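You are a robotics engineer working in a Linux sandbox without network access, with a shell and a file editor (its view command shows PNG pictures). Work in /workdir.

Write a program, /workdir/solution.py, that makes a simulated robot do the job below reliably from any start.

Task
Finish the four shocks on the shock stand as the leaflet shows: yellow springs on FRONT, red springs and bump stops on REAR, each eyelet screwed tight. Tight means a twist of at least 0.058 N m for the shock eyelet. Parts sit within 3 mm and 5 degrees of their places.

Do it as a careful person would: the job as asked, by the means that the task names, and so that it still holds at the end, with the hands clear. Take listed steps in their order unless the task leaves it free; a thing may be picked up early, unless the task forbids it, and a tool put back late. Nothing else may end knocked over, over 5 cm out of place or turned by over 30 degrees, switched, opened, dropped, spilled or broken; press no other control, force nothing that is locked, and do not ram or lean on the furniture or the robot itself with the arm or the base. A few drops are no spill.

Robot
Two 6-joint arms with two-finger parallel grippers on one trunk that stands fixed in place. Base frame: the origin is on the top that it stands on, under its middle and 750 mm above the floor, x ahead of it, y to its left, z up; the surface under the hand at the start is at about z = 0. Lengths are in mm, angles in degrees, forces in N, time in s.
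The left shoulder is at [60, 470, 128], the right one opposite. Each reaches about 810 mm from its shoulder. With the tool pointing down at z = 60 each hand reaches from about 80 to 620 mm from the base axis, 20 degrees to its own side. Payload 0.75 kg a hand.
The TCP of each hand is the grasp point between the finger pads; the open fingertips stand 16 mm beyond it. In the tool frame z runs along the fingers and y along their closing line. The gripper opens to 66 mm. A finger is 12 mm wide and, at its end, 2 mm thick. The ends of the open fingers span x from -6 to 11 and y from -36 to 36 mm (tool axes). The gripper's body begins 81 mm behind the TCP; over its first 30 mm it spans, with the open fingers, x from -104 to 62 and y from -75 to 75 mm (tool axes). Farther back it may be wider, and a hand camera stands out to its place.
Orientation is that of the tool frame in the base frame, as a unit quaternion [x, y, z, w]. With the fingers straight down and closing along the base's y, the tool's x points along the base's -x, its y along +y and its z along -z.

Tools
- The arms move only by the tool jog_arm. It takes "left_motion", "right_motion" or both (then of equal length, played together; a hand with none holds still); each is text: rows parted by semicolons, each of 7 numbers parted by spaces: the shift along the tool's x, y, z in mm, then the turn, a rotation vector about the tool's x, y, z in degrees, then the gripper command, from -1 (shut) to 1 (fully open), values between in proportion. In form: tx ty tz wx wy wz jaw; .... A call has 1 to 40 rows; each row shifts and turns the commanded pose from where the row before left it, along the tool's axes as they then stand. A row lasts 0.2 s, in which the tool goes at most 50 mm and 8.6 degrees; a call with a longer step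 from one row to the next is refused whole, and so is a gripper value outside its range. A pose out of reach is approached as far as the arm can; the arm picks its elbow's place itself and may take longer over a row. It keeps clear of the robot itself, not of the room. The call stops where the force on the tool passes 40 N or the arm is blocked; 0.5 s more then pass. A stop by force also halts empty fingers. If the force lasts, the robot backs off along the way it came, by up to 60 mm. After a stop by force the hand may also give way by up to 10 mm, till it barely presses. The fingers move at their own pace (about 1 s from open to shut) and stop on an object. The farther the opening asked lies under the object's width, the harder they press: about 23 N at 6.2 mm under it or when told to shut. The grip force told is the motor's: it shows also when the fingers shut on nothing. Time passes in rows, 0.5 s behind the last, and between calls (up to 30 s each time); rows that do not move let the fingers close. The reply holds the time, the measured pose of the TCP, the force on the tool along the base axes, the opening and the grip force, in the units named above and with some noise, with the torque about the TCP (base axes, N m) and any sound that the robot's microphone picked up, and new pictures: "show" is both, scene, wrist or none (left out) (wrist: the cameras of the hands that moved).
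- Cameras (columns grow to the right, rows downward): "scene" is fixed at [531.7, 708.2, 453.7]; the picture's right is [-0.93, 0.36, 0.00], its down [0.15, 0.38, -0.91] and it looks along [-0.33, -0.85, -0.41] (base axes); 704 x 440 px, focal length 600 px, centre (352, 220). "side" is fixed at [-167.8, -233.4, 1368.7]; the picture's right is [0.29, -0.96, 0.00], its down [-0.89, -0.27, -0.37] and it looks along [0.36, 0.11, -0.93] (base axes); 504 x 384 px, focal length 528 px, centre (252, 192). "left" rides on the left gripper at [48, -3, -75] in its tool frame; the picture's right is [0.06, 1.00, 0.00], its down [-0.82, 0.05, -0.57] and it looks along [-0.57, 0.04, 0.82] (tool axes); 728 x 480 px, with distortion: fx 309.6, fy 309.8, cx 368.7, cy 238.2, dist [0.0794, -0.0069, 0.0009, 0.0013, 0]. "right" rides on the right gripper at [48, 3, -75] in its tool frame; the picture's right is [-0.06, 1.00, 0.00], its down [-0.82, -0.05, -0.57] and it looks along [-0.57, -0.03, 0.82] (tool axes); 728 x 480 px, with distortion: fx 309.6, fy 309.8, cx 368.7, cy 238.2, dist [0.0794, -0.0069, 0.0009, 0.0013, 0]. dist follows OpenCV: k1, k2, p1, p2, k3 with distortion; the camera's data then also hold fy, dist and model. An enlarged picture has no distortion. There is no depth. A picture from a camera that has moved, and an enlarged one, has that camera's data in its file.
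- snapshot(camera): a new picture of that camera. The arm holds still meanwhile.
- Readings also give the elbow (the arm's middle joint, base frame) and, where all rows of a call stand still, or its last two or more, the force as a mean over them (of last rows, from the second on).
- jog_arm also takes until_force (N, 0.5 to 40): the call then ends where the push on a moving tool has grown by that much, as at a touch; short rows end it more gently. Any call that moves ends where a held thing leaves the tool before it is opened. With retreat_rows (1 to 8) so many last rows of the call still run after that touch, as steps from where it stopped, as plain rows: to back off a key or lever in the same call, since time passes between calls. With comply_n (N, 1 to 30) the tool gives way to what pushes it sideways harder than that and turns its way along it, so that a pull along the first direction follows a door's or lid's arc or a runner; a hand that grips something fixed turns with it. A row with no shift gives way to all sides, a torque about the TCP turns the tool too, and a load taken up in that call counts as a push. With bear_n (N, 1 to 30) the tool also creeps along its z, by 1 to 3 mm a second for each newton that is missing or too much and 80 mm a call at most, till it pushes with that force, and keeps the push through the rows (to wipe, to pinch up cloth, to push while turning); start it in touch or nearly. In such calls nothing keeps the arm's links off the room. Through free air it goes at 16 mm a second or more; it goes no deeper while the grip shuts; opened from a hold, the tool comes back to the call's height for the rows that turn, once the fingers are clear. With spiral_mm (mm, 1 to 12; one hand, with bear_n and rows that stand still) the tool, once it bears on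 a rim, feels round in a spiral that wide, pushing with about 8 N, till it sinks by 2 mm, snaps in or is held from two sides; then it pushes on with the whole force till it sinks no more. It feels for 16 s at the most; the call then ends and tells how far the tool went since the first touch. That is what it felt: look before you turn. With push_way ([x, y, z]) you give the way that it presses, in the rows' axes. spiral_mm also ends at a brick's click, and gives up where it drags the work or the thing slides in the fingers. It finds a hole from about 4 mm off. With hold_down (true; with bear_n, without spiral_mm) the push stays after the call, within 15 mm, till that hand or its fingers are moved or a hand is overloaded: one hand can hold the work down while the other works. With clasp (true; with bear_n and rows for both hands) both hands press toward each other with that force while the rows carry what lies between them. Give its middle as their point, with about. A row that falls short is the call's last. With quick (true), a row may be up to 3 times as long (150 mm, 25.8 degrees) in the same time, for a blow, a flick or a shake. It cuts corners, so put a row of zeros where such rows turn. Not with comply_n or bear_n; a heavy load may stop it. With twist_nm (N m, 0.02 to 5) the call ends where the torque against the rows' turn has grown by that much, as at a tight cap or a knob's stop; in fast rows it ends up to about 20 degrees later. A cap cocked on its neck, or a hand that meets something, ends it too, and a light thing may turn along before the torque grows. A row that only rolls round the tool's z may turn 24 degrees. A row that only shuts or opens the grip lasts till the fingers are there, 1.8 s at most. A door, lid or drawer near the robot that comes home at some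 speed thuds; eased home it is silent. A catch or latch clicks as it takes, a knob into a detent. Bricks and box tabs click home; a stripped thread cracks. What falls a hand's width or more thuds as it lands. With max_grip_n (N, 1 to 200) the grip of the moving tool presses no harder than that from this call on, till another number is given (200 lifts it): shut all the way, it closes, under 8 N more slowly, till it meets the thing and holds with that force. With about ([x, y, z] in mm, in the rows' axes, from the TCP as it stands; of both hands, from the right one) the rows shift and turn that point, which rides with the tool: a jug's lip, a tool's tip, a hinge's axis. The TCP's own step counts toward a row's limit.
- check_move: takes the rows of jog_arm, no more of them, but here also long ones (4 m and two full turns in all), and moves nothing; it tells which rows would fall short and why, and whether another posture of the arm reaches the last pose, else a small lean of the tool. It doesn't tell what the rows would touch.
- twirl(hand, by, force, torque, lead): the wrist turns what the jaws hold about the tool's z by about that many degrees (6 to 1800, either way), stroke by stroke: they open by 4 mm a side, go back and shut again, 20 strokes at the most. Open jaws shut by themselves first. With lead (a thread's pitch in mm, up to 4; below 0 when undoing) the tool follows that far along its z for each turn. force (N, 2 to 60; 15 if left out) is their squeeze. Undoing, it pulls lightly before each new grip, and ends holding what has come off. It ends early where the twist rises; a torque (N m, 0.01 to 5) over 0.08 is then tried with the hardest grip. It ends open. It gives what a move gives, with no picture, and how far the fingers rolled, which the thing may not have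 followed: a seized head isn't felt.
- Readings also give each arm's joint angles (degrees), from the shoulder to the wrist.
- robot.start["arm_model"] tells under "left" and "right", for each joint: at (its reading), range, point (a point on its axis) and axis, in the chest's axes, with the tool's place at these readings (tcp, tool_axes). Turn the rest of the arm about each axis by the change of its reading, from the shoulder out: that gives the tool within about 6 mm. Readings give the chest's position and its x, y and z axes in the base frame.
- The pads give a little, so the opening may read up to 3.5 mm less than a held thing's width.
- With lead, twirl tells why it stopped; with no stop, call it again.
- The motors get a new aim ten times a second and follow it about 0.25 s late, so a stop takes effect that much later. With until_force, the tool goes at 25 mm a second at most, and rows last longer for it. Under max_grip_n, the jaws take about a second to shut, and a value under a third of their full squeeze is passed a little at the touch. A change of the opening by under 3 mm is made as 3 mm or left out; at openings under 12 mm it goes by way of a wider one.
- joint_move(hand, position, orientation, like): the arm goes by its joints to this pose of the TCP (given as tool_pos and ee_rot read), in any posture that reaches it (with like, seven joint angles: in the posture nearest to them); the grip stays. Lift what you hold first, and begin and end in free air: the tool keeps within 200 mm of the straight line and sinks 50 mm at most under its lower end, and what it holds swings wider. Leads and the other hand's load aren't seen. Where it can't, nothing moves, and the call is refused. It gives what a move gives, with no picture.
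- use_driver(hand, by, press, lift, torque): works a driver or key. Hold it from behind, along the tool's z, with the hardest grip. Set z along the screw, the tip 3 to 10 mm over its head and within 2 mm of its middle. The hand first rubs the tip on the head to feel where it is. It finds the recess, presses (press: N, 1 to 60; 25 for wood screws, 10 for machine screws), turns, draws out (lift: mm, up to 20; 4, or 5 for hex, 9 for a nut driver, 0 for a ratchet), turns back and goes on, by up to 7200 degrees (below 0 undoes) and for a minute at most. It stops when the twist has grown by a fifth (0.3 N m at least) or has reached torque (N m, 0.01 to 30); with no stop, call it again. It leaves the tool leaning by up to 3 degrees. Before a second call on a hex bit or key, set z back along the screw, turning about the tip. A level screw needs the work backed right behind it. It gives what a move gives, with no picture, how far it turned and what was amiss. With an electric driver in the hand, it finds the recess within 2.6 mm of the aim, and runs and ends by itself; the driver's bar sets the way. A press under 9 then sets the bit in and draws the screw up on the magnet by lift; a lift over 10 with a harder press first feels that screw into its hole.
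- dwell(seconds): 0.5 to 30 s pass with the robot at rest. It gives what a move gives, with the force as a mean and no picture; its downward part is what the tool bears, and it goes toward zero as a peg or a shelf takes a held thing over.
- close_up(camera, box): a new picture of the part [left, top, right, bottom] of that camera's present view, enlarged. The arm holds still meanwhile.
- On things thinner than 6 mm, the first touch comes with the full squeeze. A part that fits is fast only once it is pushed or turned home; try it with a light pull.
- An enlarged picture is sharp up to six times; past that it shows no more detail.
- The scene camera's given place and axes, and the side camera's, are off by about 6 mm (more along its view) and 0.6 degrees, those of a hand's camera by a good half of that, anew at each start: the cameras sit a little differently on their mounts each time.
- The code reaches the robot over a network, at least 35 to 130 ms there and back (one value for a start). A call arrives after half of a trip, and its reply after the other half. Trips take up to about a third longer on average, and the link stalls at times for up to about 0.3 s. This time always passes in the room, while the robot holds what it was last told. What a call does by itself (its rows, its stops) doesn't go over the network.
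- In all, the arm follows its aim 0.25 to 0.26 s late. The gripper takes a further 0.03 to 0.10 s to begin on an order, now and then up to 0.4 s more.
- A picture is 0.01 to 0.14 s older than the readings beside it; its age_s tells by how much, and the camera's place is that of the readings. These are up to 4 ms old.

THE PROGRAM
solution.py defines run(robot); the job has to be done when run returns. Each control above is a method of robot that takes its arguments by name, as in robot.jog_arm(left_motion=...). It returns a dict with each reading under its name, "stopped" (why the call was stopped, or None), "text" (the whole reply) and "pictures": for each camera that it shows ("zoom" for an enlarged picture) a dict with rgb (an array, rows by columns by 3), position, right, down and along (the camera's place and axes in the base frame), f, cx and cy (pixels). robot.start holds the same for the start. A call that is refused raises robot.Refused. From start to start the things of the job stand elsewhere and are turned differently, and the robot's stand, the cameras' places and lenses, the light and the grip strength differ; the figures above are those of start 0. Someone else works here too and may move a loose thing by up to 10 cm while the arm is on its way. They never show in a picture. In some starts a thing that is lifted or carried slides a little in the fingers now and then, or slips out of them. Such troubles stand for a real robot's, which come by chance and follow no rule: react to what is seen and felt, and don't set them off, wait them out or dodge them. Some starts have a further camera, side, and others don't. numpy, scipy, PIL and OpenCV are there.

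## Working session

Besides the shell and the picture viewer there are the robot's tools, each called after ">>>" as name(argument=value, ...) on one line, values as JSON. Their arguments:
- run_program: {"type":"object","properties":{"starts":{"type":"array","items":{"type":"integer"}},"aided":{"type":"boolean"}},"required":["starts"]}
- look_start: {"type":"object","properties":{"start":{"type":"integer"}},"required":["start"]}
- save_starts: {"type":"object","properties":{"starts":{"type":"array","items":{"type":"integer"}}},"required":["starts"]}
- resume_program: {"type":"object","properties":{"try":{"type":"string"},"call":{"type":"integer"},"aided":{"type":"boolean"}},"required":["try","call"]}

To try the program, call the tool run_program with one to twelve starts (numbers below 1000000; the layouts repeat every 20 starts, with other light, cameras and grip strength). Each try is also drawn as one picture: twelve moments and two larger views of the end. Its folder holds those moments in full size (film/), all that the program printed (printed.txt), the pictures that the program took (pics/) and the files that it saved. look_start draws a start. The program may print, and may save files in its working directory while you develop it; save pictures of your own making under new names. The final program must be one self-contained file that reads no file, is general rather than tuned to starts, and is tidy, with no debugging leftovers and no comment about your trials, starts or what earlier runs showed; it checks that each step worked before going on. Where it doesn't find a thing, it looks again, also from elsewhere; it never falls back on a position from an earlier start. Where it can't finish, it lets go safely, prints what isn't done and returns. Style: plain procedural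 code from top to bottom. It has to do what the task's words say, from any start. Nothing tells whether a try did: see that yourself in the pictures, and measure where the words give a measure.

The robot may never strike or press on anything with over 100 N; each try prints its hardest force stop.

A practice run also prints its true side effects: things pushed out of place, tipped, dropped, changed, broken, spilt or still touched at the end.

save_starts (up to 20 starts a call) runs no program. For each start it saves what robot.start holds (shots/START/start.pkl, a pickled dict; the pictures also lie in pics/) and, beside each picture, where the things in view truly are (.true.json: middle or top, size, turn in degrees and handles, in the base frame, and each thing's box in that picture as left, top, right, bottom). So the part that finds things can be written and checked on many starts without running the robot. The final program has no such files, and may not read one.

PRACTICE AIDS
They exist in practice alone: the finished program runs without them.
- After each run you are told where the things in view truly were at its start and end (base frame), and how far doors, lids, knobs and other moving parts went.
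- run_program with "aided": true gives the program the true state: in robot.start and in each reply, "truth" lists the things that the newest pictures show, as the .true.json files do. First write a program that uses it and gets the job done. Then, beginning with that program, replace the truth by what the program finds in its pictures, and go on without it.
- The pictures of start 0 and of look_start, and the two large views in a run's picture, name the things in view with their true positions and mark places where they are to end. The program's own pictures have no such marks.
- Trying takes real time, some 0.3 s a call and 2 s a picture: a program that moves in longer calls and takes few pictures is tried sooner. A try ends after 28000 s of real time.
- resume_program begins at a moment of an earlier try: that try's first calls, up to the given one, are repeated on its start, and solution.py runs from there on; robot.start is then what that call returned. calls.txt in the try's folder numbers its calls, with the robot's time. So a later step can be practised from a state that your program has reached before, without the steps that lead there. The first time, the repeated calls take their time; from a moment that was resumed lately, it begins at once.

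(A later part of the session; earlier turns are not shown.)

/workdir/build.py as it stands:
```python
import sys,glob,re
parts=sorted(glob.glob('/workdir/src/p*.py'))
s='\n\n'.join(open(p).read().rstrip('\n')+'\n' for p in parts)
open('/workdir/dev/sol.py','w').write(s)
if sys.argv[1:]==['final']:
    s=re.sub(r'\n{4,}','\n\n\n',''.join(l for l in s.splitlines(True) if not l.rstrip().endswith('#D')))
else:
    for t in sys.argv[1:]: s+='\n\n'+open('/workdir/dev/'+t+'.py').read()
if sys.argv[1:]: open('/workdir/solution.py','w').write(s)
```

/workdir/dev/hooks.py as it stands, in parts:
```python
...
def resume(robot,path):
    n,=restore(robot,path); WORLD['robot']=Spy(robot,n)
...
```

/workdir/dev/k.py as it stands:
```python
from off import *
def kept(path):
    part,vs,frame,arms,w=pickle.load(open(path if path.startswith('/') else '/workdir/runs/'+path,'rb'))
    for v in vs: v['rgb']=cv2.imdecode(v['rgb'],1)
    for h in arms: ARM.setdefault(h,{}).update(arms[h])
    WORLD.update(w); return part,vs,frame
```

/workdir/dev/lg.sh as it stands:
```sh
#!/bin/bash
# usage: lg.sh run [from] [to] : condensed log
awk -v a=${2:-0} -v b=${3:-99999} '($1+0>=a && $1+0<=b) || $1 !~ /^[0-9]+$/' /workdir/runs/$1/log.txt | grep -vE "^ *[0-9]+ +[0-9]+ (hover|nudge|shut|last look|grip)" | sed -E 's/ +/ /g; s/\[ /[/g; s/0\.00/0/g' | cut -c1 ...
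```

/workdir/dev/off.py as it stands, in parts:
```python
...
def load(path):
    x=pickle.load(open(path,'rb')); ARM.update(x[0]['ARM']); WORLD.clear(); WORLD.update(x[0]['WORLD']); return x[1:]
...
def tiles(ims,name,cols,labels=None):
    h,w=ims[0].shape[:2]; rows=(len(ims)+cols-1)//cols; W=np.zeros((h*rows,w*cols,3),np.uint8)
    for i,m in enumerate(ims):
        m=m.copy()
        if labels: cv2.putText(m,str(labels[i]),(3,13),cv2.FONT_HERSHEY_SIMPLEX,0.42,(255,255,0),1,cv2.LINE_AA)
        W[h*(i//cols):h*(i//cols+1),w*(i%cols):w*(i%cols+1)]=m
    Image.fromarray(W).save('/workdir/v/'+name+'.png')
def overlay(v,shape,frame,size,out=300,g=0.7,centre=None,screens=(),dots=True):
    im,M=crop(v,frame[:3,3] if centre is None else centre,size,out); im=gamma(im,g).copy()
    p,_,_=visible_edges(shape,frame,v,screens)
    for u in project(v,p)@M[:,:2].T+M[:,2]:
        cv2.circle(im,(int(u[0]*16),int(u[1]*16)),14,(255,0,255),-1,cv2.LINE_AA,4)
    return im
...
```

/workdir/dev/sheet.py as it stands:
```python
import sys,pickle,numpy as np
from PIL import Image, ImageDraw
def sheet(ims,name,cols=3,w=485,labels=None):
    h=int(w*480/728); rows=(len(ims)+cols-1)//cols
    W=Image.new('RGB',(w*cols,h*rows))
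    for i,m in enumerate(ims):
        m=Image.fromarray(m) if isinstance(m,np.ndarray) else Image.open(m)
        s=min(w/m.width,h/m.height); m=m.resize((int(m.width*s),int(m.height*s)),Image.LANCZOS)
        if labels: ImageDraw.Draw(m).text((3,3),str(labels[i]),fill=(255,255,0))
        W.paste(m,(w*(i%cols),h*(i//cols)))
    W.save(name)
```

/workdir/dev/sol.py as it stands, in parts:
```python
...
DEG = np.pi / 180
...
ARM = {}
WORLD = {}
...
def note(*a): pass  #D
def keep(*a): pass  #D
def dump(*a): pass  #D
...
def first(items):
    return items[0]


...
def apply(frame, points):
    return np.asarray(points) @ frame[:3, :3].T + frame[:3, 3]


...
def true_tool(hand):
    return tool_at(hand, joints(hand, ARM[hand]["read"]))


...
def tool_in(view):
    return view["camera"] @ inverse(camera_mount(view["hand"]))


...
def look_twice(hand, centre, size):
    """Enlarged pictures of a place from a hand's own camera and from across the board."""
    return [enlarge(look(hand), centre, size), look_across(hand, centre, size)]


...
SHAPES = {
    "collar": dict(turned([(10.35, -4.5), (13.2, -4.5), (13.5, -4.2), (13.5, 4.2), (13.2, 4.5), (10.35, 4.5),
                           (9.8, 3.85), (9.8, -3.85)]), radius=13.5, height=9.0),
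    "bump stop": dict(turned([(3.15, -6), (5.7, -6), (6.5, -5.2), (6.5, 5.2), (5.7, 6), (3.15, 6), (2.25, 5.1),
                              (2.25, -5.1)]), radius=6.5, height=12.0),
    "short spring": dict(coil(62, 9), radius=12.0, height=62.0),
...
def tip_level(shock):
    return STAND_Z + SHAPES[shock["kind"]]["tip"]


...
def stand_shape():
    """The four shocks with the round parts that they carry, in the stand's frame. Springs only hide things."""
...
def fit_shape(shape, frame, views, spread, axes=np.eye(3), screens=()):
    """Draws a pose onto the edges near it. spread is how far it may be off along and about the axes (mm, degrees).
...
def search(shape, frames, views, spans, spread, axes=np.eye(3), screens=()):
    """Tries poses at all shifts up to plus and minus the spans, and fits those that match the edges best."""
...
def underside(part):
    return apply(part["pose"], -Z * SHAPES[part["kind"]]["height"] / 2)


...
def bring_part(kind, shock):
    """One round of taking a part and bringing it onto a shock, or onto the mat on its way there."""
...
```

```bash
cd /workdir && awk '$1>=776 && $1<=880' runs/036_start51/log.txt | sed -E 's/ +/ /g; s/\[ /[/g; s/0\.00/0/g' | cut -c1-170 | head -70
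```

```text
 777 1284 nudge [0.37 -0.50 2.10] [0 0 -2.87 0.02 2.64 0] [-0.01 -0.11 -0.22 0.04 -0 0.16] [-3.30 4.30 -2.20] 26.20
 780 1287 on shock eyelet [0.43 -0.08 0.55] [-0.07 0.21 90.10] 27.57 0.41
 780 1287 == checkpoint eyelet84
 786 1296 examine eyelet [262.02 321.40 30.20] [261.28 322.50 21.00] 97.72 2.37 0.62
 786 1305 grip left 9.76 -110.34 18.00 False
 789 1313 last look [-0.07 -0.03 0.02] 67.30 0.67
 790 1314 hover [1.26 -0.34 0.97]
 791 1315 hover [0.87 0.67 -0.68]
 792 1316 nudge [1.21 0.26 4.17] [0 2.21 1.22 0.27 -3.39 -1.15] [-0.10 -0.50 -0.34 0.32 0.85 -0.26] [-3.30 1.10 15.10] 22.40
 792 1316 TROUBLE the fingers did not get down round the eyelet
 798 1326 examine eyelet [261.21 322.47 21.00] [261.32 322.55 21.05] 97.51 2.42 0.63
 798 1335 grip left 9.83 -110.43 0 False
 801 1343 last look [-0.09 -0.03 0.02] 67.94 0.65
 802 1344 hover [2.02 1.43 1.25]
 803 1345 hover [-0.21 -0.24 0.63]
 804 1346 nudge [0.26 0.73 0.11] [0 1.23 0.73 0.07 -1.93 0] [-0.04 -0.08 0.06 0.32 -0.01 -0.31] [0.60 0.40 2.80] 23.60
 805 1348 nudge [0.72 0.54 4.03] [0 1.34 0.65 -0.29 -1.97 0.25] [-0.01 -0.69 -0.25 0.35 0.77 -0.33] [-2.10 4.10 17.00] 22.40
 805 1348 TROUBLE the fingers did not get down round the eyelet
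 811 1357 examine eyelet [261.23 322.52 21.05] [261.28 322.46 21.18] 98.09 2.38 0.62
 811 1366 grip left 9.90 69.57 0 False
 814 1373 last look [-0 0.01 0.01] 65.85 0.60
 815 1374 hover [1.66 0.73 1.41]
 816 1375 hover [0.41 1.29 1.50]
 817 1376 hover [0.57 -0.26 0.51]
 818 1377 nudge [-0.02 0.22 0.91] [0 1.28 0.68 -0.07 -1.69 0.49] [0.07 -0.16 -0.05 -0.05 0.21 -0.18] [1.00 0.10 1.70] 23.60
 819 1379 nudge [0.21 -1.17 3.67] [0 1.44 0.75 -0.05 -2.17 0] [0.09 -0.58 -0.28 -0.45 0.60 0.39] [-3.90 3.00 19.20] 22.40
 819 1379 TROUBLE the fingers did not get down round the eyelet
 825 1390 examine eyelet [261.28 322.47 21.18] [261.25 322.49 20.86] 97.87 2.25 0.58
 825 1400 grip left 10.13 69.55 -18.00 False
 828 1408 last look [0.11 0.25 0.05] 57.48 0.55
 829 1409 hover [0.79 0.33 2.48]
 830 1410 nudge [1.01 0.74 1.11] [-0.45 1.79 0.35 0.55 -1.19 -0.86] [0.17 -0.20 -0.02 0.16 0.10 -0.06] [1.50 -0.40 1.60] 23.60
 831 1411 nudge [1.44 0.33 4.81] [0 1.54 0.69 0 -2.08 -0.39] [0.03 -0.55 -0.47 0.17 1.04 -0.08] [-2.90 1.50 16.10] 22.40
 831 1411 TROUBLE the fingers did not get down round the eyelet
 837 1421 examine eyelet [261.36 322.73 20.86] [261.29 322.44 21.01] 97.88 2.22 0.58
 837 1430 grip left 10.22 -110.43 38.00 False
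 840 1437 last look [-0.04 0.09 0.01] 63.42 0.58
 841 1438 hover [0.18 -0.49 1.72]
 842 1439 nudge [0.13 0.70 0.20] [0 1.78 0.17 0.20 -1.03 -0.78] [0.06 -0.13 0.13 0.05 -0.05 -0.24] [-0.50 -0.20 2.40] 23.60
 843 1440 nudge [0.45 0.36 1.91] [0 1.51 0.26 0.15 -1.53 -0.59] [-0.08 -0.26 -0.02 0.19 0.32 -0.40] [-2.40 -0.70 8.00] 23.20
 844 1442 nudge [0.43 0.48 1.91] [0 0 0 -0.18 -0.16 0] [0.03 0.01 -0.01 0.16 0.19 -0.12] [-0.50 -0.80 4.20] 23.20
 845 1445 nudge [0.31 0.37 1.89] [0 0 0 -0.18 -0.19 0] [0 -0.04 0.02 0.14 0.14 -0.25] [0.30 -0.70 3.20] 23.20
 846 1447 shut [0.25 -1.18 0.84] 9.90
 847 1449 nudge [0.08 -1.17 0.47] [0 -1.80 -0.59 -0.27 2.55 2.04] [-0.02 0.01 -0.25 -0.17 0.11 -0.08] [0.30 -1.20 -1.50] 9.90
 847 1449 set down [315.00 225.00 16.00] 30 -97.00 38.26 5.53
 851 1459 held [0.34 0.10 0.05] [0 -0.01 0.32] (21.31 0.29) (14.46 0.26)
 852 1461 hover [2.46 2.38 0.40]
 853 1463 hover [0.69 1.48 0.44]
 854 1464 sink [-1.26 2.08 1.03] 5 [-0.80 0 0.60] 9.90
 855 1466 sink [-2.15 2.24 0.48] 5 [-2.90 1.00 1.90] 9.90
 857 1468 nudge [-0.61 0.05 -1.10] [0 -1.72 -0.61 0.23 1.99 -1.24] [0.01 0.28 -0.04 -0.08 0.15 0.06] [-0.40 0 -3.30] 22.80
 863 1477 examine eyelet [312.80 227.26 21.12] [312.56 227.73 21.05] 97.44 2.19 0.57
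 863 1486 grip left 7.79 -150.55 38.00 False
 866 1493 last look [-0.07 0.09 0.02] 68.92 0.66
 867 1494 hover [0.44 1.37 0.79]
 868 1495 hover [0.20 -0.33 2.29]
 869 1496 nudge [-0.17 -0.15 0.25] [0 1.41 0.32 0.56 -0.96 -1.15] [0.01 -0.12 0.05 -0.07 -0.11 -0.25] [0.40 -0.20 2.50] 22.80
 870 1497 nudge [-0.30 -0.49 0.73] [0 1.46 0.36 0.82 -1.12 -1.21] [-0.07 -0.20 0.08 0.01 -0.10 -0.15] [-0.30 -0.10 2.60] 22.80
 871 1498 shut [0.30 0.34 0.45] 9.90
 872 1501 nudge [0.06 -0.17 0.54] [0 -1.86 -0.75 -1.31 1.88 2.43] [-0.04 -0.03 -0.08 -0.01 0.12 -0.29] [-0.30 -0.50 -3.00] 9.90
 872 1501 set down [240 135.00 16.00] 240 4.00 -55.56 2.84
 876 1511 held [1.04 0.27 1.00] [0.36 0.68 1.95] (27.37 0.36) (42.96 0.45)
 877 1513 hover [1.53 1.72 2.66]
 878 1515 sink [0.24 3.39 1.14] 5 [0.10 0.80 1.50] 9.90
 879 1517 sink [0.09 3.57 1.65] 5 [-1.50 2.20 2.40] 9.90
```

```bash
cd /workdir && W=140 dev/lg.sh 036_start59 535 640
```

```text
 538 868 examine eyelet [258.90 -355.77 30.20] [260.07 -356.10 29.97] 0.14 1.78 0.46
 547 879 mount eyelet -84.00 -223.71 3.00 0.99 70.96
 553 890 held [-2.34 0.77 0.09] [-0.34 0.43 2.18] (9.26 0.29) (28.63 0.45)
 553 891 stand [-0.26 0.55 -0.02] [0.02 -0.01 0.15] 267.17 0.39
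 555 895 sink [-0.49 0.86 8.39] 5 [-2.80 -3.40 9.30] 5.90
 556 902 sink [-0.10 1.88 8.30] 16 [-2.50 -2.20 12.10] 5.90
 557 909 sink [-0.36 1.81 8.24] 16 [-2.50 -1.40 11.00] 5.90
 558 916 sink [0.12 2.65 8.24] 16 [-3.40 -3.10 12.80] 5.90
 559 922 sink [0.17 2.87 8.26] 16 [-0.50 -0.50 12.20] 5.90
 559 922 blocked
 560 924 mount eyelet -84.00 -221.68 3.00 1.03 71.19
 564 928 held [-0.17 0.28 0.24] [-0.02 -0.13 -0.18] (29.47 0.46) (30.21 0.46)
 564 929 stand [-0.04 0.08 -0.06] [0.01 -0.02 0.12] 186.77 0.33
 569 939 sink [0.21 0.51 7.96] 5 [-2.40 -3.30 9.70] 5.90
 570 945 sink [0.43 2.24 8.01] 16 [-3.10 -2.00 7.70] 5.90
 571 951 sink [-0.13 2.05 7.94] 16 [-3.60 -3.40 9.20] 5.90
 572 958 sink [0.44 2.99 7.91] 16 [0.50 -0.40 12.10] 5.90
 572 958 blocked
 573 959 mount eyelet -84.00 -221.90 3.00 1.02 71.07
 577 963 held [0.09 -0.01 0.06] [0.02 -0.13 -0.12] (29.38 0.46) (28.65 0.46)
 577 964 stand [-0.08 -0.02 -0.07] [0.01 -0.02 0.12] 176.70 0.33
 581 973 sink [0.10 0.27 7.94] 5 [-3.70 -3.50 8.60] 5.90
 582 979 sink [0.60 1.84 8.13] 16 [-3.40 -3.40 8.70] 5.90
 583 986 sink [1.47 2.95 7.90] 16 [-3.60 -1.80 10.20] 5.90
 583 986 blocked
 584 987 mount eyelet -84.00 -222.03 3.00 1.02 71.08
 588 991 held [0.04 0.02 -0.08] [0.03 -0.17 -0.20] (30.46 0.47) (30.79 0.47)
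 588 992 stand [0.05 -0.01 -0.04] [0 -0.02 0.12] 203.05 0.35
 594 1002 sink [0.85 0.87 8.18] 5 [-2.90 -4.20 10.40] 5.90
 595 1009 sink [0.44 2.38 8.22] 16 [-1.30 -2.10 9.40] 5.90
 596 1016 sink [0.34 2.28 8.07] 16 [-3.00 -3.10 11.50] 5.90
 597 1023 sink [0.16 2.60 8.12] 16 [-0.80 -1.40 11.20] 5.90
 598 1030 sink [0.44 3.24 7.74] 16 [0.40 -1.00 13.20] 5.90
 598 1030 blocked
 599 1031 mount eyelet -84.00 -222.22 3.00 1.02 71.07
 603 1035 held [0.08 0.04 -0.05] [0 -0.25 0] (30.96 0.48) (30.82 0.47)
 603 1036 stand [-0.02 -0.02 -0.05] [0 -0.02 0.13] 205.03 0.35
 611 1049 sink [1.03 -0.13 7.70] 5 [-3.10 -3.00 7.50] 5.90
 612 1056 sink [-0.10 1.92 8.33] 16 [-2.40 -3.70 9.20] 5.90
 613 1063 sink [-0.08 2.26 7.98] 16 [-2.00 -2.40 9.20] 5.90
 614 1070 sink [0.34 2.82 7.73] 16 [0.80 1.20 12.60] 5.90
 615 1076 sink [0.04 2.52 8.03] 16 [-1.80 -2.10 11.50] 5.90
 615 1076 blocked
 616 1078 set down [330 -270 16.00] 120 0 -19.69 1.36
 620 1084 held [0.12 -0.12 0.03] [0.02 -0.30 -0.01] (-5.21 0.15) (-6.44 0.12)
 623 1088 sink [-2.44 -0.90 0.24] 5 [0.80 -0.40 1.50] 5.90
 631 1097 examine eyelet [327.68 -270.82 30.44] [329.70 -270.06 29.96] 0.15 1.77 0.46
```

```bash
cd /workdir && ls runs/036_start51/kept | awk '$0>="0780" && $0<"0850"' | tr '\n' ' '; ls runs/036_start59/kept | awk '$0>="0538" && $0<"0660"' | tr '\n' ' '; cat dev/t36.py; python3 dev/t36.py 036_start51/kept/0786
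```

```text
0780_seat.pkl 0786_examine.pkl 0789_last.pkl 0798_examine.pkl 0801_last.pkl 0811_examine.pkl 0814_last.pkl 0825_examine.pkl 0828_last.pkl 0837_examine.pkl 0840_last.pkl 0538_examine.pkl 0541_last.pkl 0553_held.pkl 0564_held.pkl 0577_held.pkl 0588_held.pkl 0603_held.pkl 0620_held.pkl 0631_examine.pkl 0634_last.pkl 0645_held.pkl 0657_held.pkl from k import *
ims=[]
for f in sys.argv[1:]:
    part,vs,frame=kept(glob.glob('/workdir/runs/'+f+'*')[0]); sh=SHAPES[part['kind']]
    for v in vs: ims.append(overlay(v,sh,frame,20+sh['height']*1.2,300))
tiles(ims,'a',4)
```

View /workdir/v/a.png

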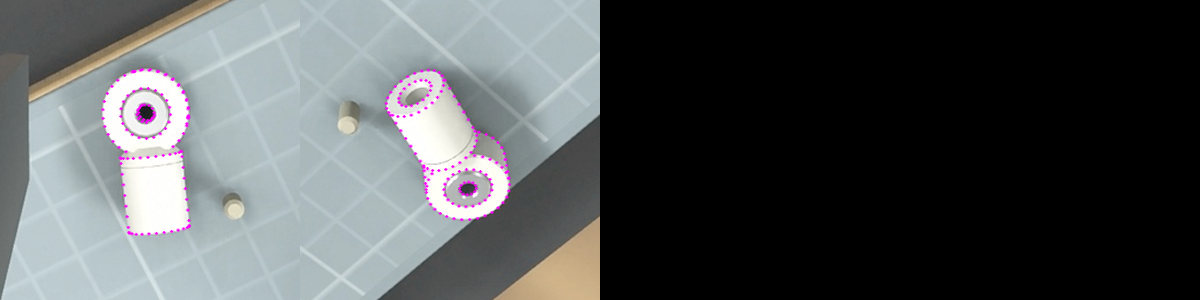

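```bash
cd /workdir && grep -E "screw|twists|tight" runs/036_start47/log.txt | tail -9 | sed -E 's/ +/ /g' | cut -c1-200; grep -E "screw|twists|tight" runs/036_start59/log.txt | tail -9 | sed -E 's/ +/ /g' | cut -c1-200; W=140 dev/lg.sh 036_start59 632 665; cat dev/k.py; python3 dev/t36.py 036_start59/kept/0564 036_start59/kept/0603 036_start59/kept/0645 036_start59/kept/0657
```

```text
 921 1591 twists [ 0.10 0.08 0.11 0.07]
 921 1591 screw 1458.00 2.20 6.20 0.07 0.03 [ 0.18 0.24 -0.14] 32.44
 925 1600 twists [ 0.18 0.11 0.13 0.11]
 925 1600 screw 1476.00 20.57 6.20 0.11 0.08 [ 0.28 0.32 -0.19] 14.12
 929 1609 twists [ 0.12 0.13 0.12 0.13]
 929 1609 screw 1490.12 34.29 6.40 0.13 0.07 [ 0.28 0.46 -0.22] 0.41
 933 1619 twists [ 0.32 0.20 0.22 0.17]
 933 1619 screw 1508.12 52.28 7.70 0.17 0.17 [ 0.19 0.90 -0.24] -17.60
 933 1619 tight 1508.12 7.70 [ 0.05 0.05 0.07 0.05 0.06 0.06 0.08 0.06 0.04 0.03 0.07] 0.17 -17.60
1052 1955 twists [ 0.11 0.08 0.07 0.08]
1052 1955 screw 1458.00 5.28 5.90 0.08 0.04 [ 0.36 -1.13 -0.63] 31.99
1056 1963 twists [ 0.17 0.12 0.07 0.05]
1056 1963 screw 1476.00 23.41 5.90 0.05 0.05 [ 0.37 -1.04 -0.57] 13.87
1060 1970 twists [ 0.14 0.09 0.07 0.07]
1060 1970 screw 1489.87 37.04 5.90 0.07 0.05 [ 0.49 -1.14 -0.65] 0.25
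1064 1979 twists [ 0.24 0.17 0.16 0.18]
1064 1979 screw 1507.87 54.86 6.30 0.18 0.14 [ 0.51 -1.16 -0.65] -17.58
1064 1979 tight 1507.87 6.30 [ 0.05 0.05 0.03 0.04 0.06 0.02 0.07 0.09 0.02 0.05 0.08] 0.14 -17.58
 641 1106 mount eyelet -84.00 -43.69 3.00 0.91 70.09
 645 1112 held [-2.15 0.01 -0.35] [-0.03 0.14 -0.02] (10.97 0.31) (19.21 0.43)
 645 1112 stand [0.18 -0.25 -0.03] [-0 0 -0.04] 109.11 0.34
 653 1125 sink [-0.14 0.43 7.36] 5 [-4.40 -5.00 8.60] 5.90
 654 1131 sink [0.87 -2.68 3.61] 16 [-3.90 -3.70 1.50] 5.90
 657 1135 held [-0.03 0.11 0.02] [-0.05 -0.26 0.03] (16.58 0.40) (16.82 0.38)
 657 1135 depth 4.85
 662 1141 on shock eyelet [-0.07 -0.08 3.06] [-0.27 -0.58 136.62] 24.67 0.39
 662 1141 == checkpoint screw-84
from off import *
def kept(path):
    part,vs,frame,arms,w=pickle.load(open(path if path.startswith('/') else '/workdir/runs/'+path,'rb'))
    for v in vs: v['rgb']=cv2.imdecode(v['rgb'],1)
    for h in arms: ARM.setdefault(h,{}).update(arms[h])
    WORLD.update(w); return part,vs,frame
```

View /workdir/v/a.png

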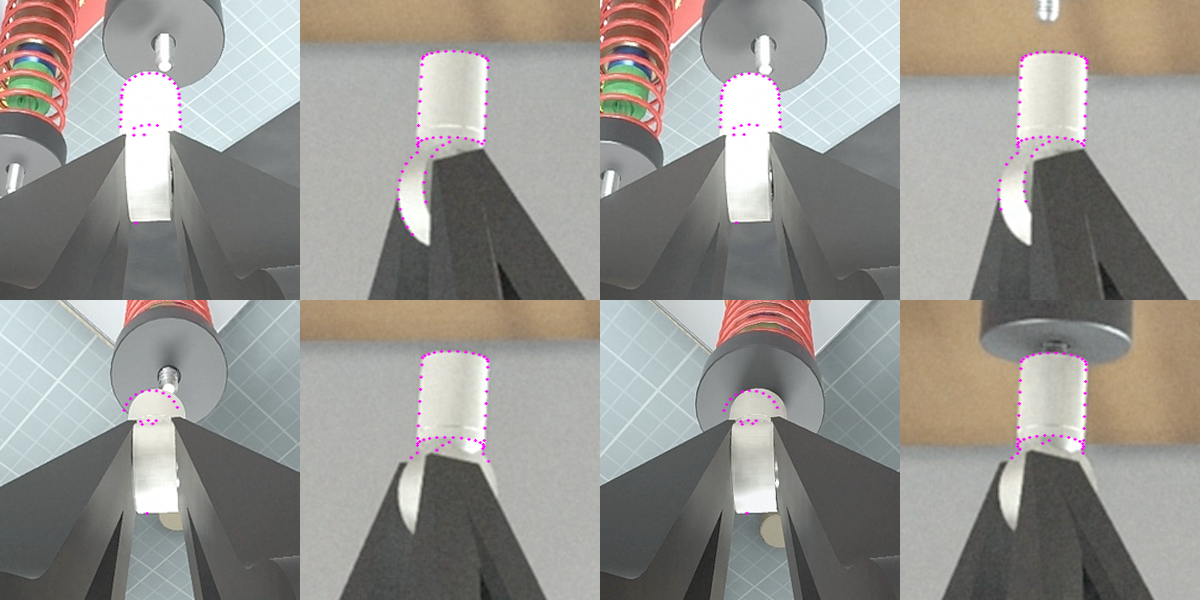

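```bash
cd /workdir && cat dev/off.py | head -60; sed -n 150,263p src/p2_grid.py
```

```text
import sys,pickle,glob,json,time; sys.path.insert(0,'/workdir/dev')
from sol import *
import sol
from sheet import sheet
from PIL import Image
np.set_printoptions(precision=2, suppress=True, linewidth=170, sign=' ', floatmode='fixed')
def load(path):
    x=pickle.load(open(path,'rb')); ARM.update(x[0]['ARM']); WORLD.clear(); WORLD.update(x[0]['WORLD']); return x[1:]
def gamma(rgb,g=0.6): return (255*(rgb/255.)**g).astype(np.uint8)
RUNS={n:glob.glob('/workdir/runs/02[34]_start%d'%n)[0] for n in range(20,40)}
def close(n): return pickle.load(open(RUNS[n]+'/close.pkl','rb'))
def crop(v,P,size,out=440):
    u,w=project(v,np.asarray(P,float)); half=0.5*size*v['f']/np.linalg.norm(P-v['camera'][:3,3]); s=out/(2*half)
    M=np.array([[s,0,-s*(u-half)],[0,s,-s*(w-half)]]); return cv2.warpAffine(v['rgb'],M,(out,out),flags=cv2.INTER_CUBIC),M
def tiles(ims,name,cols,labels=None):
    h,w=ims[0].shape[:2]; rows=(len(ims)+cols-1)//cols; W=np.zeros((h*rows,w*cols,3),np.uint8)
    for i,m in enumerate(ims):
        m=m.copy()
        if labels: cv2.putText(m,str(labels[i]),(3,13),cv2.FONT_HERSHEY_SIMPLEX,0.42,(255,255,0),1,cv2.LINE_AA)
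        W[h*(i//cols):h*(i//cols+1),w*(i%cols):w*(i%cols+1)]=m
    Image.fromarray(W).save('/workdir/v/'+name+'.png')
def overlay(v,shape,frame,size,out=300,g=0.7,centre=None,screens=(),dots=True):
    im,M=crop(v,frame[:3,3] if centre is None else centre,size,out); im=gamma(im,g).copy()
    p,_,_=visible_edges(shape,frame,v,screens)
    for u in project(v,p)@M[:,:2].T+M[:,2]:
        cv2.circle(im,(int(u[0]*16),int(u[1]*16)),14,(255,0,255),-1,cv2.LINE_AA,4)
    return im
def levels_at(P):
    d=beyond_box(np.asarray(P),WORLD['board']); return [l for l,ok in ((0,d>-8),(16,d<8)) if ok]
def tilt(f): return np.arccos(np.clip(f[2,2],-1,1))/DEG
        directions, axis, strength, cell = grid_line_points(view, grey, camera)
        if len(axis) < 60:
            return None
        each = np.arange(len(axis))
        for scale in scales:
            points, depth = on_level(camera, directions, MAT_Z)
            offsets = points - camera[:3, 3]
            miss = wrap(points[each, axis], 10)
            slope = np.eye(3)[axis]
            slope[:, 2] = -offsets[each, axis] / offsets[:, 2]
            pixel = np.maximum(np.linalg.norm(slope, axis=1) * depth / view["f"], 0.4)
            hit = (1 + (miss / (scale * np.maximum(1, pixel))) ** 2) ** -2 * (pixel < 2.2)
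            hits = np.zeros((2, *cell.max(0) + 2), np.float32)
            hits[axis, cell[:, 0], cell[:, 1]] = hit
            support = np.sqrt(np.abs(cv2.blur(hits[0], (3, 3)) * cv2.blur(hits[1], (3, 3))))[cell[:, 0], cell[:, 1]]
            weight = hit * (support / (0.3 * pixel)) ** 2
            slope = np.c_[slope, np.cross(offsets, slope)]
            drift = np.r_[camera[:3, 3] - start[:3, 3], rotvec(camera[:3, :3] @ start[:3, :3].T)]
            normal = slope.T * weight @ slope + prior
            change = -np.linalg.solve(normal, slope.T * weight @ miss + prior @ drift)
            camera = pose(rot(change[3:]) @ camera[:3, :3], camera[:3, 3] + change[:3])
    good = (hit > 0.3) & (support > 0.45)
    if good.sum() < 40:
        return None
    return {"camera": camera, "points": points[good], "axis": axis[good], "strength": strength[good],
            "covariance": np.linalg.inv(normal)}


def bold_phase(fit):
    """Where the bold lines lie within their period of 50 mm, along x and y."""
    phases = []
    for axis in (0, 1):
        mine = fit["axis"] == axis
        number = np.round(fit["points"][mine, axis] / 10).astype(int) % 5
        phases.append(10.0 * np.argmax([np.median(fit["strength"][mine][number == k]) if (number == k).sum() > 3
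                                        else 0 for k in range(5)]))
    return np.array(phases)


def first_grid_fit(view, grey, expected):
    """A fit for an arm that is not yet calibrated. The bold lines tell which cell is which."""
    rough = rough_grid_fit(view, grey, expected)
    fit = None if rough is None else fine_grid_fit(view, grey, rough, 20.0)
    if fit is None or len(fit["points"]) < 200:
        return None
    moved = fit["camera"][:2, 3] - expected[:2, 3]
    bold = WORLD.setdefault("bold", bold_phase(fit) - np.round(moved / 10) * 10)
    move = np.r_[wrap(moved + bold - bold_phase(fit), 50) - moved, 0]
    return dict(fit, camera=shift(move) @ fit["camera"], points=fit["points"] + move)


def locate(view):
    """Gives a view its camera's true pose, from the grid where it shows, which also calibrates the arm."""
    hand = view["hand"]
    read, count = camera_as_read(view) @ inverse(ARM[hand]["mount"]), len(ARM[hand]["sightings"])
    expected = tool_at(hand, joints(hand, read)) @ camera_mount(hand)
    grey = np.log(view["rgb"].astype(np.float32).mean(2) + 25)
    fit = first_grid_fit(view, grey, expected) if count < 6 else fine_grid_fit(view, grey, expected, 1.0)
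    if fit is None and count >= 3:
        fit = fine_grid_fit(view, grey, expected, 2.5)
    if fit is None:
        view.update(camera=expected, mat=np.zeros((0, 3)))
    else:
        view.update(camera=fit["camera"], mat=fit["points"])
        calibrate(hand, read, fit["camera"], fit["covariance"])
    return view


def as_view(picture, hand):
    return dict(picture, cx=picture["cx"] - 0.5, cy=picture["cy"] - 0.5, hand=hand, gap=ARM[hand]["gap"])


def look(hand):
    return locate(as_view(WORLD["robot"].snapshot(camera=hand)["pictures"][hand], hand))


def tool_in(view):
    return view["camera"] @ inverse(camera_mount(view["hand"]))


def enlarge(view, centre, size):
    """An enlarged picture of a ball of space, taken while the arm still stands where it took the view."""
    u, v = project(view, np.asarray(centre, float))
    half = np.clip(0.55 * size * view["f"] / np.linalg.norm(centre - view["camera"][:3, 3]), 40, 230)
    height, width = view["rgb"].shape[:2]
    u, v = np.clip(u, 1.5 * half, width - 1.5 * half), np.clip(v, half, height - half)
    box = [int(u - 1.5 * half), int(v - half), int(u + 1.5 * half), int(v + half)]
    zoom = as_view(WORLD["robot"].close_up(camera=view["hand"], box=box)["pictures"]["zoom"], view["hand"])
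    return dict(zoom, camera=view["camera"] @ inverse(camera_as_read(view)) @ camera_as_read(zoom))


def look_across(hand, centre, size):
    """An enlarged picture of a hand's work, from the camera of the other hand, which is parked."""
    other = HANDS[hand == "left"]
    ARM[other]["outlook"] = ARM[other]["outlook"] or look(other)
    return dict(enlarge(ARM[other]["outlook"], centre, size), watched=[(true_tool(hand), ARM[hand]["gap"])])


def look_twice(hand, centre, size):
    """Enlarged pictures of a place from a hand's own camera and from across the board."""
    return [enlarge(look(hand), centre, size), look_across(hand, centre, size)]


def behind_fingers(view, points):
    hidden = np.zeros(points.shape[:-1], bool)
    for tool, gap in [(tool_in(view), view["gap"])] + view.get("watched", []):
        eye, ends = apply(inverse(tool), view["camera"][:3, 3]), apply(inverse(tool), points)
        for side in (-1, 1):
            normals = np.array([[0, 0, 1], [0, -side, 0], [0, side, 0.21], [1, 0, 0.23], [-1, 0, 0.29]])
            limits = np.array([17, 1 - gap / 2, 6.5 + gap / 2, 12.5, 8.5])
            rates = (ends - eye) @ normals.T
            shares = (limits - normals @ eye) / np.where(rates == 0, 1e-9, rates)
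            hidden |= np.where(rates < 0, shares, 0).max(-1) < np.where(rates >= 0, shares, 1).min(-1)
    return hidden
```

```bash
cd /workdir && cat > dev/t46.py <<'E'
from k import *
ims=[]
for f in sys.argv[2:]:
    part,vs,frame=kept(glob.glob('/workdir/runs/'+f+'*')[0]); s=[s for s in WORLD['shocks'] if s['along']==float(sys.argv[1])][0]
    for v in vs:
        ims.append(overlay(v,stand_shape(),WORLD['stand frame'],50,400,centre=np.r_[s['foot'][:2],tip_level(s)-5]))
    print(f,s['foot'],frame[:3,3],vs[0]['camera'][:3,3],vs[1]['camera'][:3,3])
tiles(ims,'a',4)
E
python3 dev/t46.py -84 036_start59/kept/0564 036_start59/kept/0603 036_start59/kept/0645 036_start59/kept/0657
```

```text
036_start59/kept/0564 [ 340.57 -163.28   34.00] [ 343.84 -163.00  172.67] [ 397.77 -219.72  247.12] [ 422.11  409.71  310.83]
036_start59/kept/0603 [ 340.45 -163.22   34.00] [ 342.10 -161.02  168.52] [ 396.31 -216.82  243.20] [ 422.03  409.94  311.52]
036_start59/kept/0645 [ 340.44 -163.25   34.00] [ 338.54 -167.15  172.37] [ 304.99 -128.77  270.77] [ 422.03  410.04  311.62]
036_start59/kept/0657 [ 340.39 -163.50   34.00] [ 340.60 -164.78  156.53] [ 308.95 -123.47  254.39] [ 422.03  410.04  311.62]
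```

View /workdir/v/a.png

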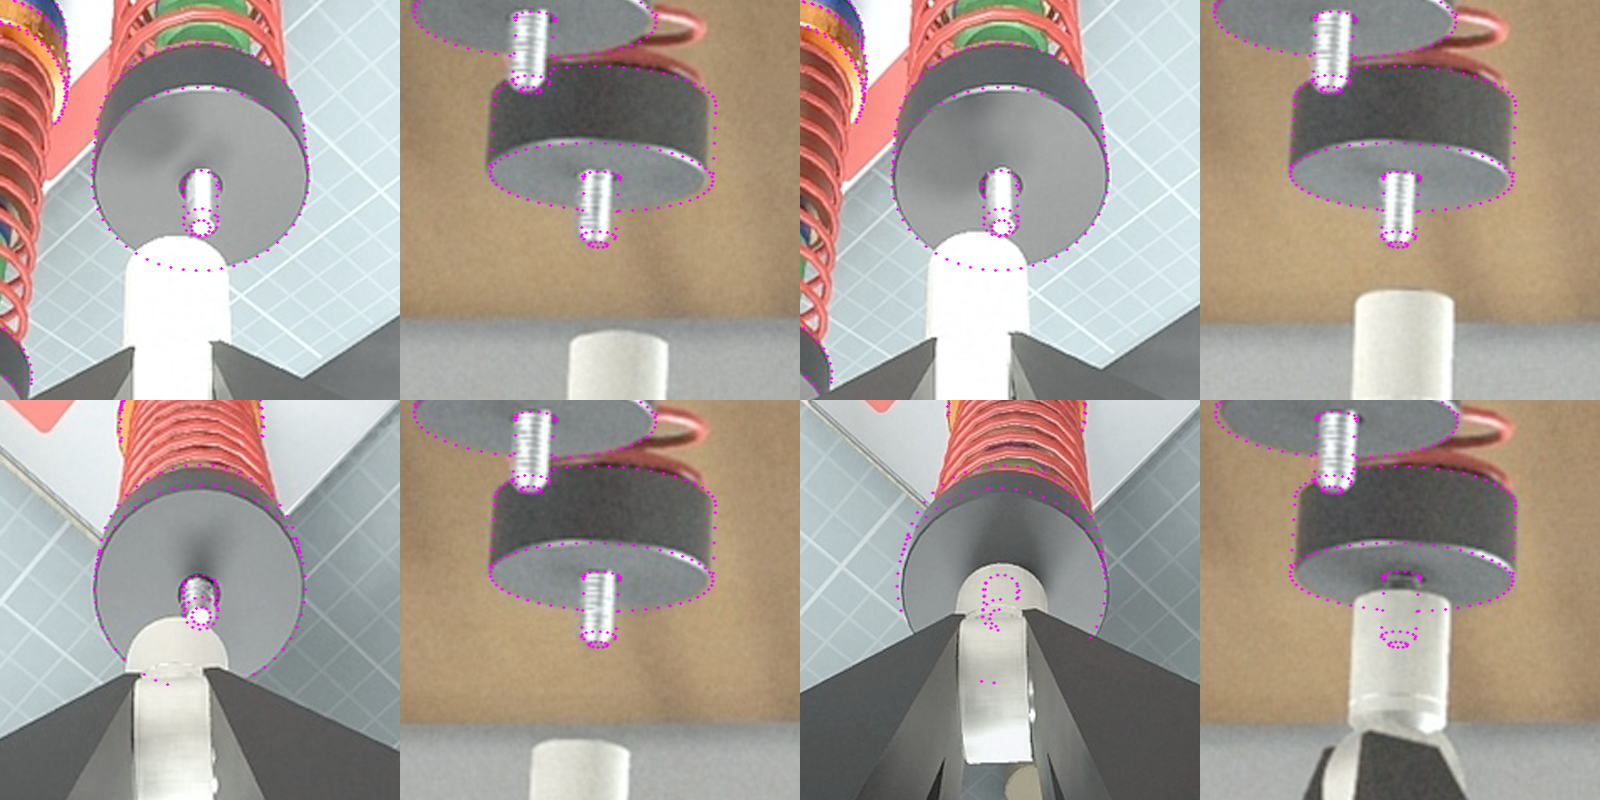

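```bash
cd /workdir && cat > dev/t47.py <<'E'
import glob,re,sys,numpy as np,pickle
np.set_printoptions(precision=2,suppress=True,linewidth=170)
rows=[]
for f in sorted(glob.glob('/workdir/runs/%s_start*/log.txt'%sys.argv[1])):
    cur=None; c=None
    ck=glob.glob(f[:-7]+'cup*.pkl')
    if not ck: continue
    W=pickle.load(open(ck[0],'rb'))[0]['WORLD']; feet={s['along']:s['foot'] for s in W['shocks']}
    hand=None
    for l in open(f):
        m=re.search(r'grip (left|right)',l)
        if m: hand=m.group(1)
        m=re.search(r'mount (cup|bump stop|eyelet) (\S+) (\S+) (\S+) (\S+) (\S+)',l)
        if m: cur=dict(run=f.split('/')[-2][-11:],kind=m.group(1),along=float(m.group(2)),yaw=float(m.group(3)),bend=float(m.group(6)),hand=hand,sinks=[],foot=feet[float(m.group(2))]); rows.append(cur)
        elif re.search(r'mount |set down|on shock|checkpoint',l): cur=None
        m=re.search(r'sink \[(.*?)\] (\d+) \[(.*?)\]',l)
        if m and cur: cur['sinks'].append(np.r_[np.array(m.group(1).split(),float),np.array(m.group(3).split(),float)])
pickle.dump(rows,open('/workdir/v/rows.pkl','wb'))
for kind in('bump stop','cup','eyelet'):
  for hand in('left','right'):
    R=[r for r in rows if r['kind']==kind and r['hand']==hand and r['sinks']]
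    out=[];first=[]
    for r in R:
        rad=r['foot'][:2]-[60,470 if hand=='left' else -470]; rad/=np.linalg.norm(rad); T=np.array([rad,[-rad[1],rad[0]]])
        ok=[i for i,s in enumerate(r['sinks']) if s[2]<5.8]
        first.append(bool(ok) and ok[0]==0)
        if ok: out.append(np.r_[T@r['sinks'][ok[0]][:2],ok[0],T@r['sinks'][0][:2]])
    out=np.array(out)
    print(kind,hand,len(R),'first ok',np.mean(first).round(2),'never',len(R)-len(out))
    print('   in at once: rad,tan',out[out[:,2]==0][:,:2].mean(0),out[out[:,2]==0][:,:2].std(0))
    if (out[:,2]>0).any(): print('   later:',(out[:,2]>0).sum(),out[out[:,2]>0][:,:2].mean(0),out[out[:,2]>0][:,:2].std(0),' first touch at',out[out[:,2]>0][:,3:].mean(0),out[out[:,2]>0][:,3:].std(0))
E
python3 dev/t47.py '03[2-6]'
```

```text
bump stop left 14 first ok 0.71 never 0
   in at once: rad,tan [ 0.39 -0.11] [0.46 0.24]
   later: 4 [ 0.36 -0.04] [0.47 0.59]  first touch at [0.61 0.01] [0.41 0.24]
bump stop right 18 first ok 0.67 never 0
   in at once: rad,tan [0.54 0.19] [0.49 0.49]
   later: 6 [ 0.04 -0.3 ] [0.62 0.67]  first touch at [ 1.14 -0.08] [0.66 0.4 ]
cup left 23 first ok 0.91 never 0
   in at once: rad,tan [ 0.4 -0.1] [0.6  0.39]
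   later: 2 [-0.38 -0.3 ] [0.28 0.45]  first touch at [ 0.9  -0.28] [0.03 0.13]
cup right 40 first ok 0.68 never 0
   in at once: rad,tan [0.05 0.19] [0.53 0.59]
   later: 13 [-0.55 -0.28] [0.41 0.6 ]  first touch at [0.33 0.2 ] [0.53 0.24]
eyelet left 33 first ok 0.82 never 0
   in at once: rad,tan [-0.08  0.11] [0.46 0.31]
   later: 6 [-0.17 -0.34] [0.41 0.28]  first touch at [0.46 0.27] [0.85 0.28]
eyelet right 37 first ok 0.24 never 11
   in at once: rad,tan [ 0.31 -0.34] [0.89 1.19]
   later: 17 [-0.96  0.44] [0.65 1.39]  first touch at [0.4  0.23] [0.75 0.58]
```

```bash
cd /workdir && cat > dev/t48.py <<'E'
import pickle,numpy as np
rows=pickle.load(open('/workdir/v/rows.pkl','rb'))
for r in sorted([r for r in rows if r['kind']=='eyelet' and r['sinks']],key=lambda r:(r['hand'],r['along'])):
    print(r['run'][:3],r['run'][-2:],r['hand'][0],'%3d y%4d yaw%4d b%d'%(r['along'],r['foot'][1],r['yaw'],r['bend']),' '.join('(%.1f %.1f %.1f)'%tuple(s[:3]) for s in r['sinks'][:3]))
E
python3 dev/t48.py
```

```text
034 56 l -28 y  -7 yaw -44 b35 (0.5 -0.2 3.8)
035 54 l -28 y   2 yaw -43 b51 (1.6 -1.1 7.0) (-0.3 -0.6 3.7)
036 50 l -28 y   1 yaw 315 b35 (0.5 -0.1 7.0) (-1.1 0.4 3.9)
036 57 l -28 y   2 yaw -43 b32 (0.6 -0.6 4.3)
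032 44 l  28 y  47 yaw -47 b42 (-0.1 0.4 2.9)
032 46 l  28 y  -1 yaw 312 b38 (-0.8 -0.4 3.6)
032 53 l  28 y  58 yaw 312 b42 (0.2 0.3 6.3) (-0.7 0.1 4.1)
032 58 l  28 y  48 yaw -47 b42 (-0.3 0.5 3.6)
034 49 l  28 y  47 yaw 315 b40 (-0.4 0.1 3.2)
034 52 l  28 y -41 yaw -43 b36 (0.5 -0.4 6.3) (-0.2 -0.1 3.7)
034 56 l  28 y  48 yaw -43 b45 (0.2 0.9 3.0)
035 54 l  28 y  58 yaw -43 b42 (-0.2 0.0 2.9)
036 40 l  28 y -51 yaw -43 b36 (-0.0 0.2 3.1)
036 47 l  28 y -41 yaw -43 b36 (-0.6 0.7 6.4) (0.1 -0.0 3.4)
036 48 l  28 y  48 yaw 315 b43 (-0.1 -0.1 3.2)
036 50 l  28 y  57 yaw -43 b43 (-0.6 0.5 3.5)
036 51 l  28 y  58 yaw -43 b44 (0.7 -0.8 6.0) (-0.1 -0.1 3.8)
036 57 l  28 y  58 yaw 315 b41 (0.7 0.2 3.1)
032 44 l  84 y 103 yaw -47 b59 (0.1 0.4 3.3)
032 46 l  84 y  54 yaw -47 b43 (-0.0 -0.3 3.2)
032 53 l  84 y 114 yaw -47 b60 (0.2 0.2 3.6)
032 58 l  84 y 104 yaw 311 b60 (-0.5 0.9 3.8)
034 49 l  84 y 103 yaw 315 b58 (0.1 0.6 3.3)
034 52 l  84 y  14 yaw -43 b42 (-0.3 0.3 3.2)
034 56 l  84 y 104 yaw -43 b61 (0.7 -0.1 3.6)
035 54 l  84 y 114 yaw 315 b71 (0.1 -0.1 3.5)
036 40 l  84 y   4 yaw -43 b42 (0.3 0.3 3.3)
036 47 l  84 y  14 yaw 315 b42 (0.4 0.1 3.8)
036 48 l  84 y 104 yaw 315 b60 (0.2 -0.2 3.2)
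036 50 l  84 y 113 yaw 315 b60 (-0.5 0.7 3.6)
036 51 l  84 y 114 yaw 315 b72 (0.2 0.1 3.1)
036 57 l  84 y 114 yaw -43 b58 (0.4 -0.7 3.4)
036 59 l  84 y   4 yaw -43 b43 (0.3 -0.3 3.3)
032 44 r -84 y -64 yaw 131 b39 (0.8 0.7 7.7) (0.9 0.8 7.9) (1.1 0.8 8.1)
032 44 r -84 y -64 yaw 131 b39 (0.7 0.4 7.8) (0.9 0.7 8.0) (1.6 1.1 8.0)
032 44 r -84 y -64 yaw 132 b39 (0.2 0.4 7.9) (0.3 0.5 8.0) (-0.8 0.3 6.8)
032 46 r -84 y-113 yaw 132 b58 (0.8 0.5 8.1) (0.9 0.7 8.1) (-0.9 0.5 3.8)
032 53 r -84 y -53 yaw 132 b42 (-0.7 1.2 3.1)
032 58 r -84 y -63 yaw-227 b45 (0.5 -1.2 3.6)
034 49 r -84 y -64 yaw 136 b39 (0.7 1.4 7.8) (-2.0 -0.1 3.2)
034 52 r -84 y-153 yaw 136 b70 (1.8 -0.2 3.5)
034 56 r -84 y -63 yaw 136 b41 (-0.1 -0.5 7.3) (-1.1 -1.5 4.2)
035 54 r -84 y -53 yaw 136 b42 (-0.9 1.2 2.9)
036 40 r -84 y-163 yaw -43 b69 (1.1 1.0 7.9) (1.5 -1.5 4.0)
036 47 r -84 y-153 yaw 135 b69 (0.6 -1.2 3.5)
036 48 r -84 y -63 yaw 136 b42 (1.0 1.2 7.9) (-1.7 0.2 3.5)
036 50 r -84 y -54 yaw 135 b41 (1.4 1.0 3.5)
036 51 r -84 y -53 yaw 136 b39 (0.1 -1.6 3.7)
036 57 r -84 y -53 yaw 136 b40 (0.4 -0.3 7.9) (-1.4 0.2 3.7)
036 59 r -84 y-163 yaw-223 b70 (-0.5 0.9 8.4) (-0.1 1.9 8.3) (-0.4 1.8 8.2)
036 59 r -84 y-163 yaw-221 b71 (0.2 0.5 8.0) (0.4 2.2 8.0) (-0.1 2.0 7.9)
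036 59 r -84 y-163 yaw-221 b71 (0.1 0.3 7.9) (0.6 1.8 8.1) (1.5 3.0 7.9)
036 59 r -84 y-163 yaw-222 b71 (0.8 0.9 8.2) (0.4 2.4 8.2) (0.3 2.3 8.1)
036 59 r -84 y-163 yaw-222 b71 (1.0 -0.1 7.7) (-0.1 1.9 8.3) (-0.1 2.3 8.0)
036 59 r -84 y-163 yaw -43 b70 (-0.1 0.4 7.4) (0.9 -2.7 3.6)
032 44 r -28 y  -8 yaw-228 b27 (-0.8 -0.5 8.7) (-1.9 -0.3 5.2)
032 46 r -28 y -57 yaw 131 b38 (0.6 -0.5 8.0) (0.6 -0.5 8.0) (0.8 -0.5 8.0)
032 46 r -28 y -57 yaw 133 b38 (-0.1 1.3 7.0) (-0.6 1.1 4.3)
032 53 r -28 y   2 yaw 132 b28 (-0.8 1.1 3.2)
032 58 r -28 y  -7 yaw 132 b33 (-0.3 1.4 8.0) (-0.2 1.9 8.1) (-0.0 3.0 8.2)
032 58 r -28 y  -7 yaw 135 b35 (-1.1 0.7 8.0) (-0.4 2.0 8.2) (-0.1 3.1 7.9)
032 58 r -28 y  -7 yaw 135 b35 (0.7 -0.4 6.7) (0.5 -1.8 4.3)
034 49 r -28 y  -8 yaw 136 b25 (-0.1 0.7 7.9) (-2.1 0.9 3.6)
034 52 r -28 y -97 yaw 136 b56 (1.8 -0.2 3.5)
036 40 r -28 y-107 yaw 136 b58 (-1.3 -0.1 7.1) (-2.2 -0.3 4.8)
036 47 r -28 y -97 yaw 135 b55 (-0.4 -0.6 6.0)
036 48 r -28 y  -7 yaw 136 b27 (-0.7 1.2 7.0) (-1.7 0.1 4.4)
036 51 r -28 y   2 yaw 136 b25 (-0.6 0.1 8.3) (-0.1 -1.1 3.6)
036 59 r -28 y-107 yaw 136 b56 (0.7 0.2 7.3) (1.0 0.5 8.1) (0.8 0.5 8.0)
036 59 r  28 y -51 yaw-223 b40 (-0.9 0.8 8.0) (-2.2 -1.0 3.6)
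```

```bash
cd /workdir && cat > dev/e2.py <<'E'
import copy
_sink=sink
def probe(hand,tag):
    held=ARM[hand]['held']
    if held is None or held['kind']!='eyelet': return
    saved=copy.deepcopy(ARM[hand]); before=true_tool(hand); s=CUR[0]
    views=look_twice(hand,np.r_[s['foot'][:2],tip_level(s)+5],80); tool=tool_in(views[0])
    frame,sc,sh=fit_shape(SHAPES['eyelet'],tool@held['pose'],views,[1.5,1.5,1,3,3,3],tool[:3,:3],[(stand_shape(),WORLD['stand frame'])])
    tip=np.r_[s['foot'][:2],tip_level(s)]
    note('PROBE',tag,'read',apply(before,underside(held))-tip,'cam',apply(tool,underside(held))-tip,'seen',underside({'kind':'eyelet','pose':frame})-tip,'axis',frame[:2,2]/DEG,sh,len(views[0]['camera']))
    keep('probe'+tag,dict(held),views,frame)
    saved['held']=held; ARM[hand].clear(); ARM[hand].update(saved)
def sink(hand,goal,tip,wiggles=np.zeros((5,6))):
    if len(wiggles)==5: probe(hand,'before')
    o=_sink(hand,goal,tip,wiggles); probe(hand,'after'); return o
CUR=[None]
def run(robot):
    try:
        resume(robot,'036_start59/eyelet-84.pkl')
        CUR[0]=[s for s in WORLD['shocks'] if s['along']==-84][0]
        bring_part('eyelet',CUR[0])
    except Exception: note(traceback.format_exc()); print(traceback.format_exc(-3))
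    note('END')
E
grep "checkpoint eyelet-84" runs/036_start59/log.txt; python3 build.py hooks e2
```

```text
 530  859 == checkpoint eyelet-84
```

>>> resume_program(try="036_start59", call=530)

```text
start 59: the program ran to its end; ended at 1096 s after 48 calls; force stops 0; side effects: none; picture: runs/037_start59/film.png
truly, at the start (base frame, mm): preload collar middle [366.0, 95.0, 21.0], turned -41.0 degrees; short spring middle [430.0, 143.0, 47.0], turned -90.0 degrees; spring cup middle [447.0, -168.0, 22.0], turned 16.0 degrees; preload collar middle [529.0, -334.0, 5.0], turned -120.0 degrees; short spring middle [430.0, -235.0, 47.0], turned -90.0 degrees; spring cup middle [332.0, -429.0, 6.0], turned -13.0 degrees; preload collar middle [476.0, 10.0, 21.0], turned -118.0 degrees; long spring middle [430.0, 85.0, 54.0], turned -90.0 degrees; spring cup middle [334.0, 265.0, 6.0], turned 118.0 degrees; bump stop middle [430.0, 201.0, 22.0], turned -90.0 degrees; preload collar middle [267.0, -418.0, 5.0], turned -83.0 degrees; long spring middle [430.0, -293.0, 54.0], turned -90.0 degrees; spring cup middle [478.0, -331.0, 22.0], turned -164.0 degrees; bump stop middle [412.0, -346.0, 22.0], turned 122.0 degrees; shock eyelet middle [266.0, 221.0, 21.0], turned 173.0 degrees; shock eyelet middle [270.0, -351.0, 30.0], turned -90.0 degrees
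truly, at the end (base frame, mm): preload collar middle [350.0, 10.0, 51.0], turned -56.0 degrees; short spring middle [350.0, 10.0, 86.0], turned -90.0 degrees; spring cup middle [351.0, -46.0, 120.0], turned 46.0 degrees; preload collar middle [351.0, -103.0, 51.0], turned 0.0 degrees; short spring middle [351.0, -46.0, 86.0], turned -89.0 degrees; spring cup middle [351.0, -158.0, 134.0], turned 118.0 degrees; preload collar middle [351.0, -46.0, 51.0], turned -179.0 degrees; long spring middle [351.0, -102.0, 93.0], turned -61.0 degrees; spring cup middle [350.0, 10.0, 120.0], turned -31.0 degrees; bump stop middle [351.0, -102.0, 108.0], turned -41.0 degrees; preload collar middle [351.0, -159.0, 51.0], turned 110.0 degrees; long spring middle [351.0, -158.0, 93.0], turned -75.0 degrees; spring cup middle [351.0, -102.0, 134.0], turned -101.0 degrees; bump stop middle [350.0, -159.0, 108.0], turned 95.0 degrees; shock eyelet middle [265.0, 221.0, 21.0], turned 173.0 degrees; shock eyelet middle [350.0, -159.0, 157.0], turned 136.0 degrees
```

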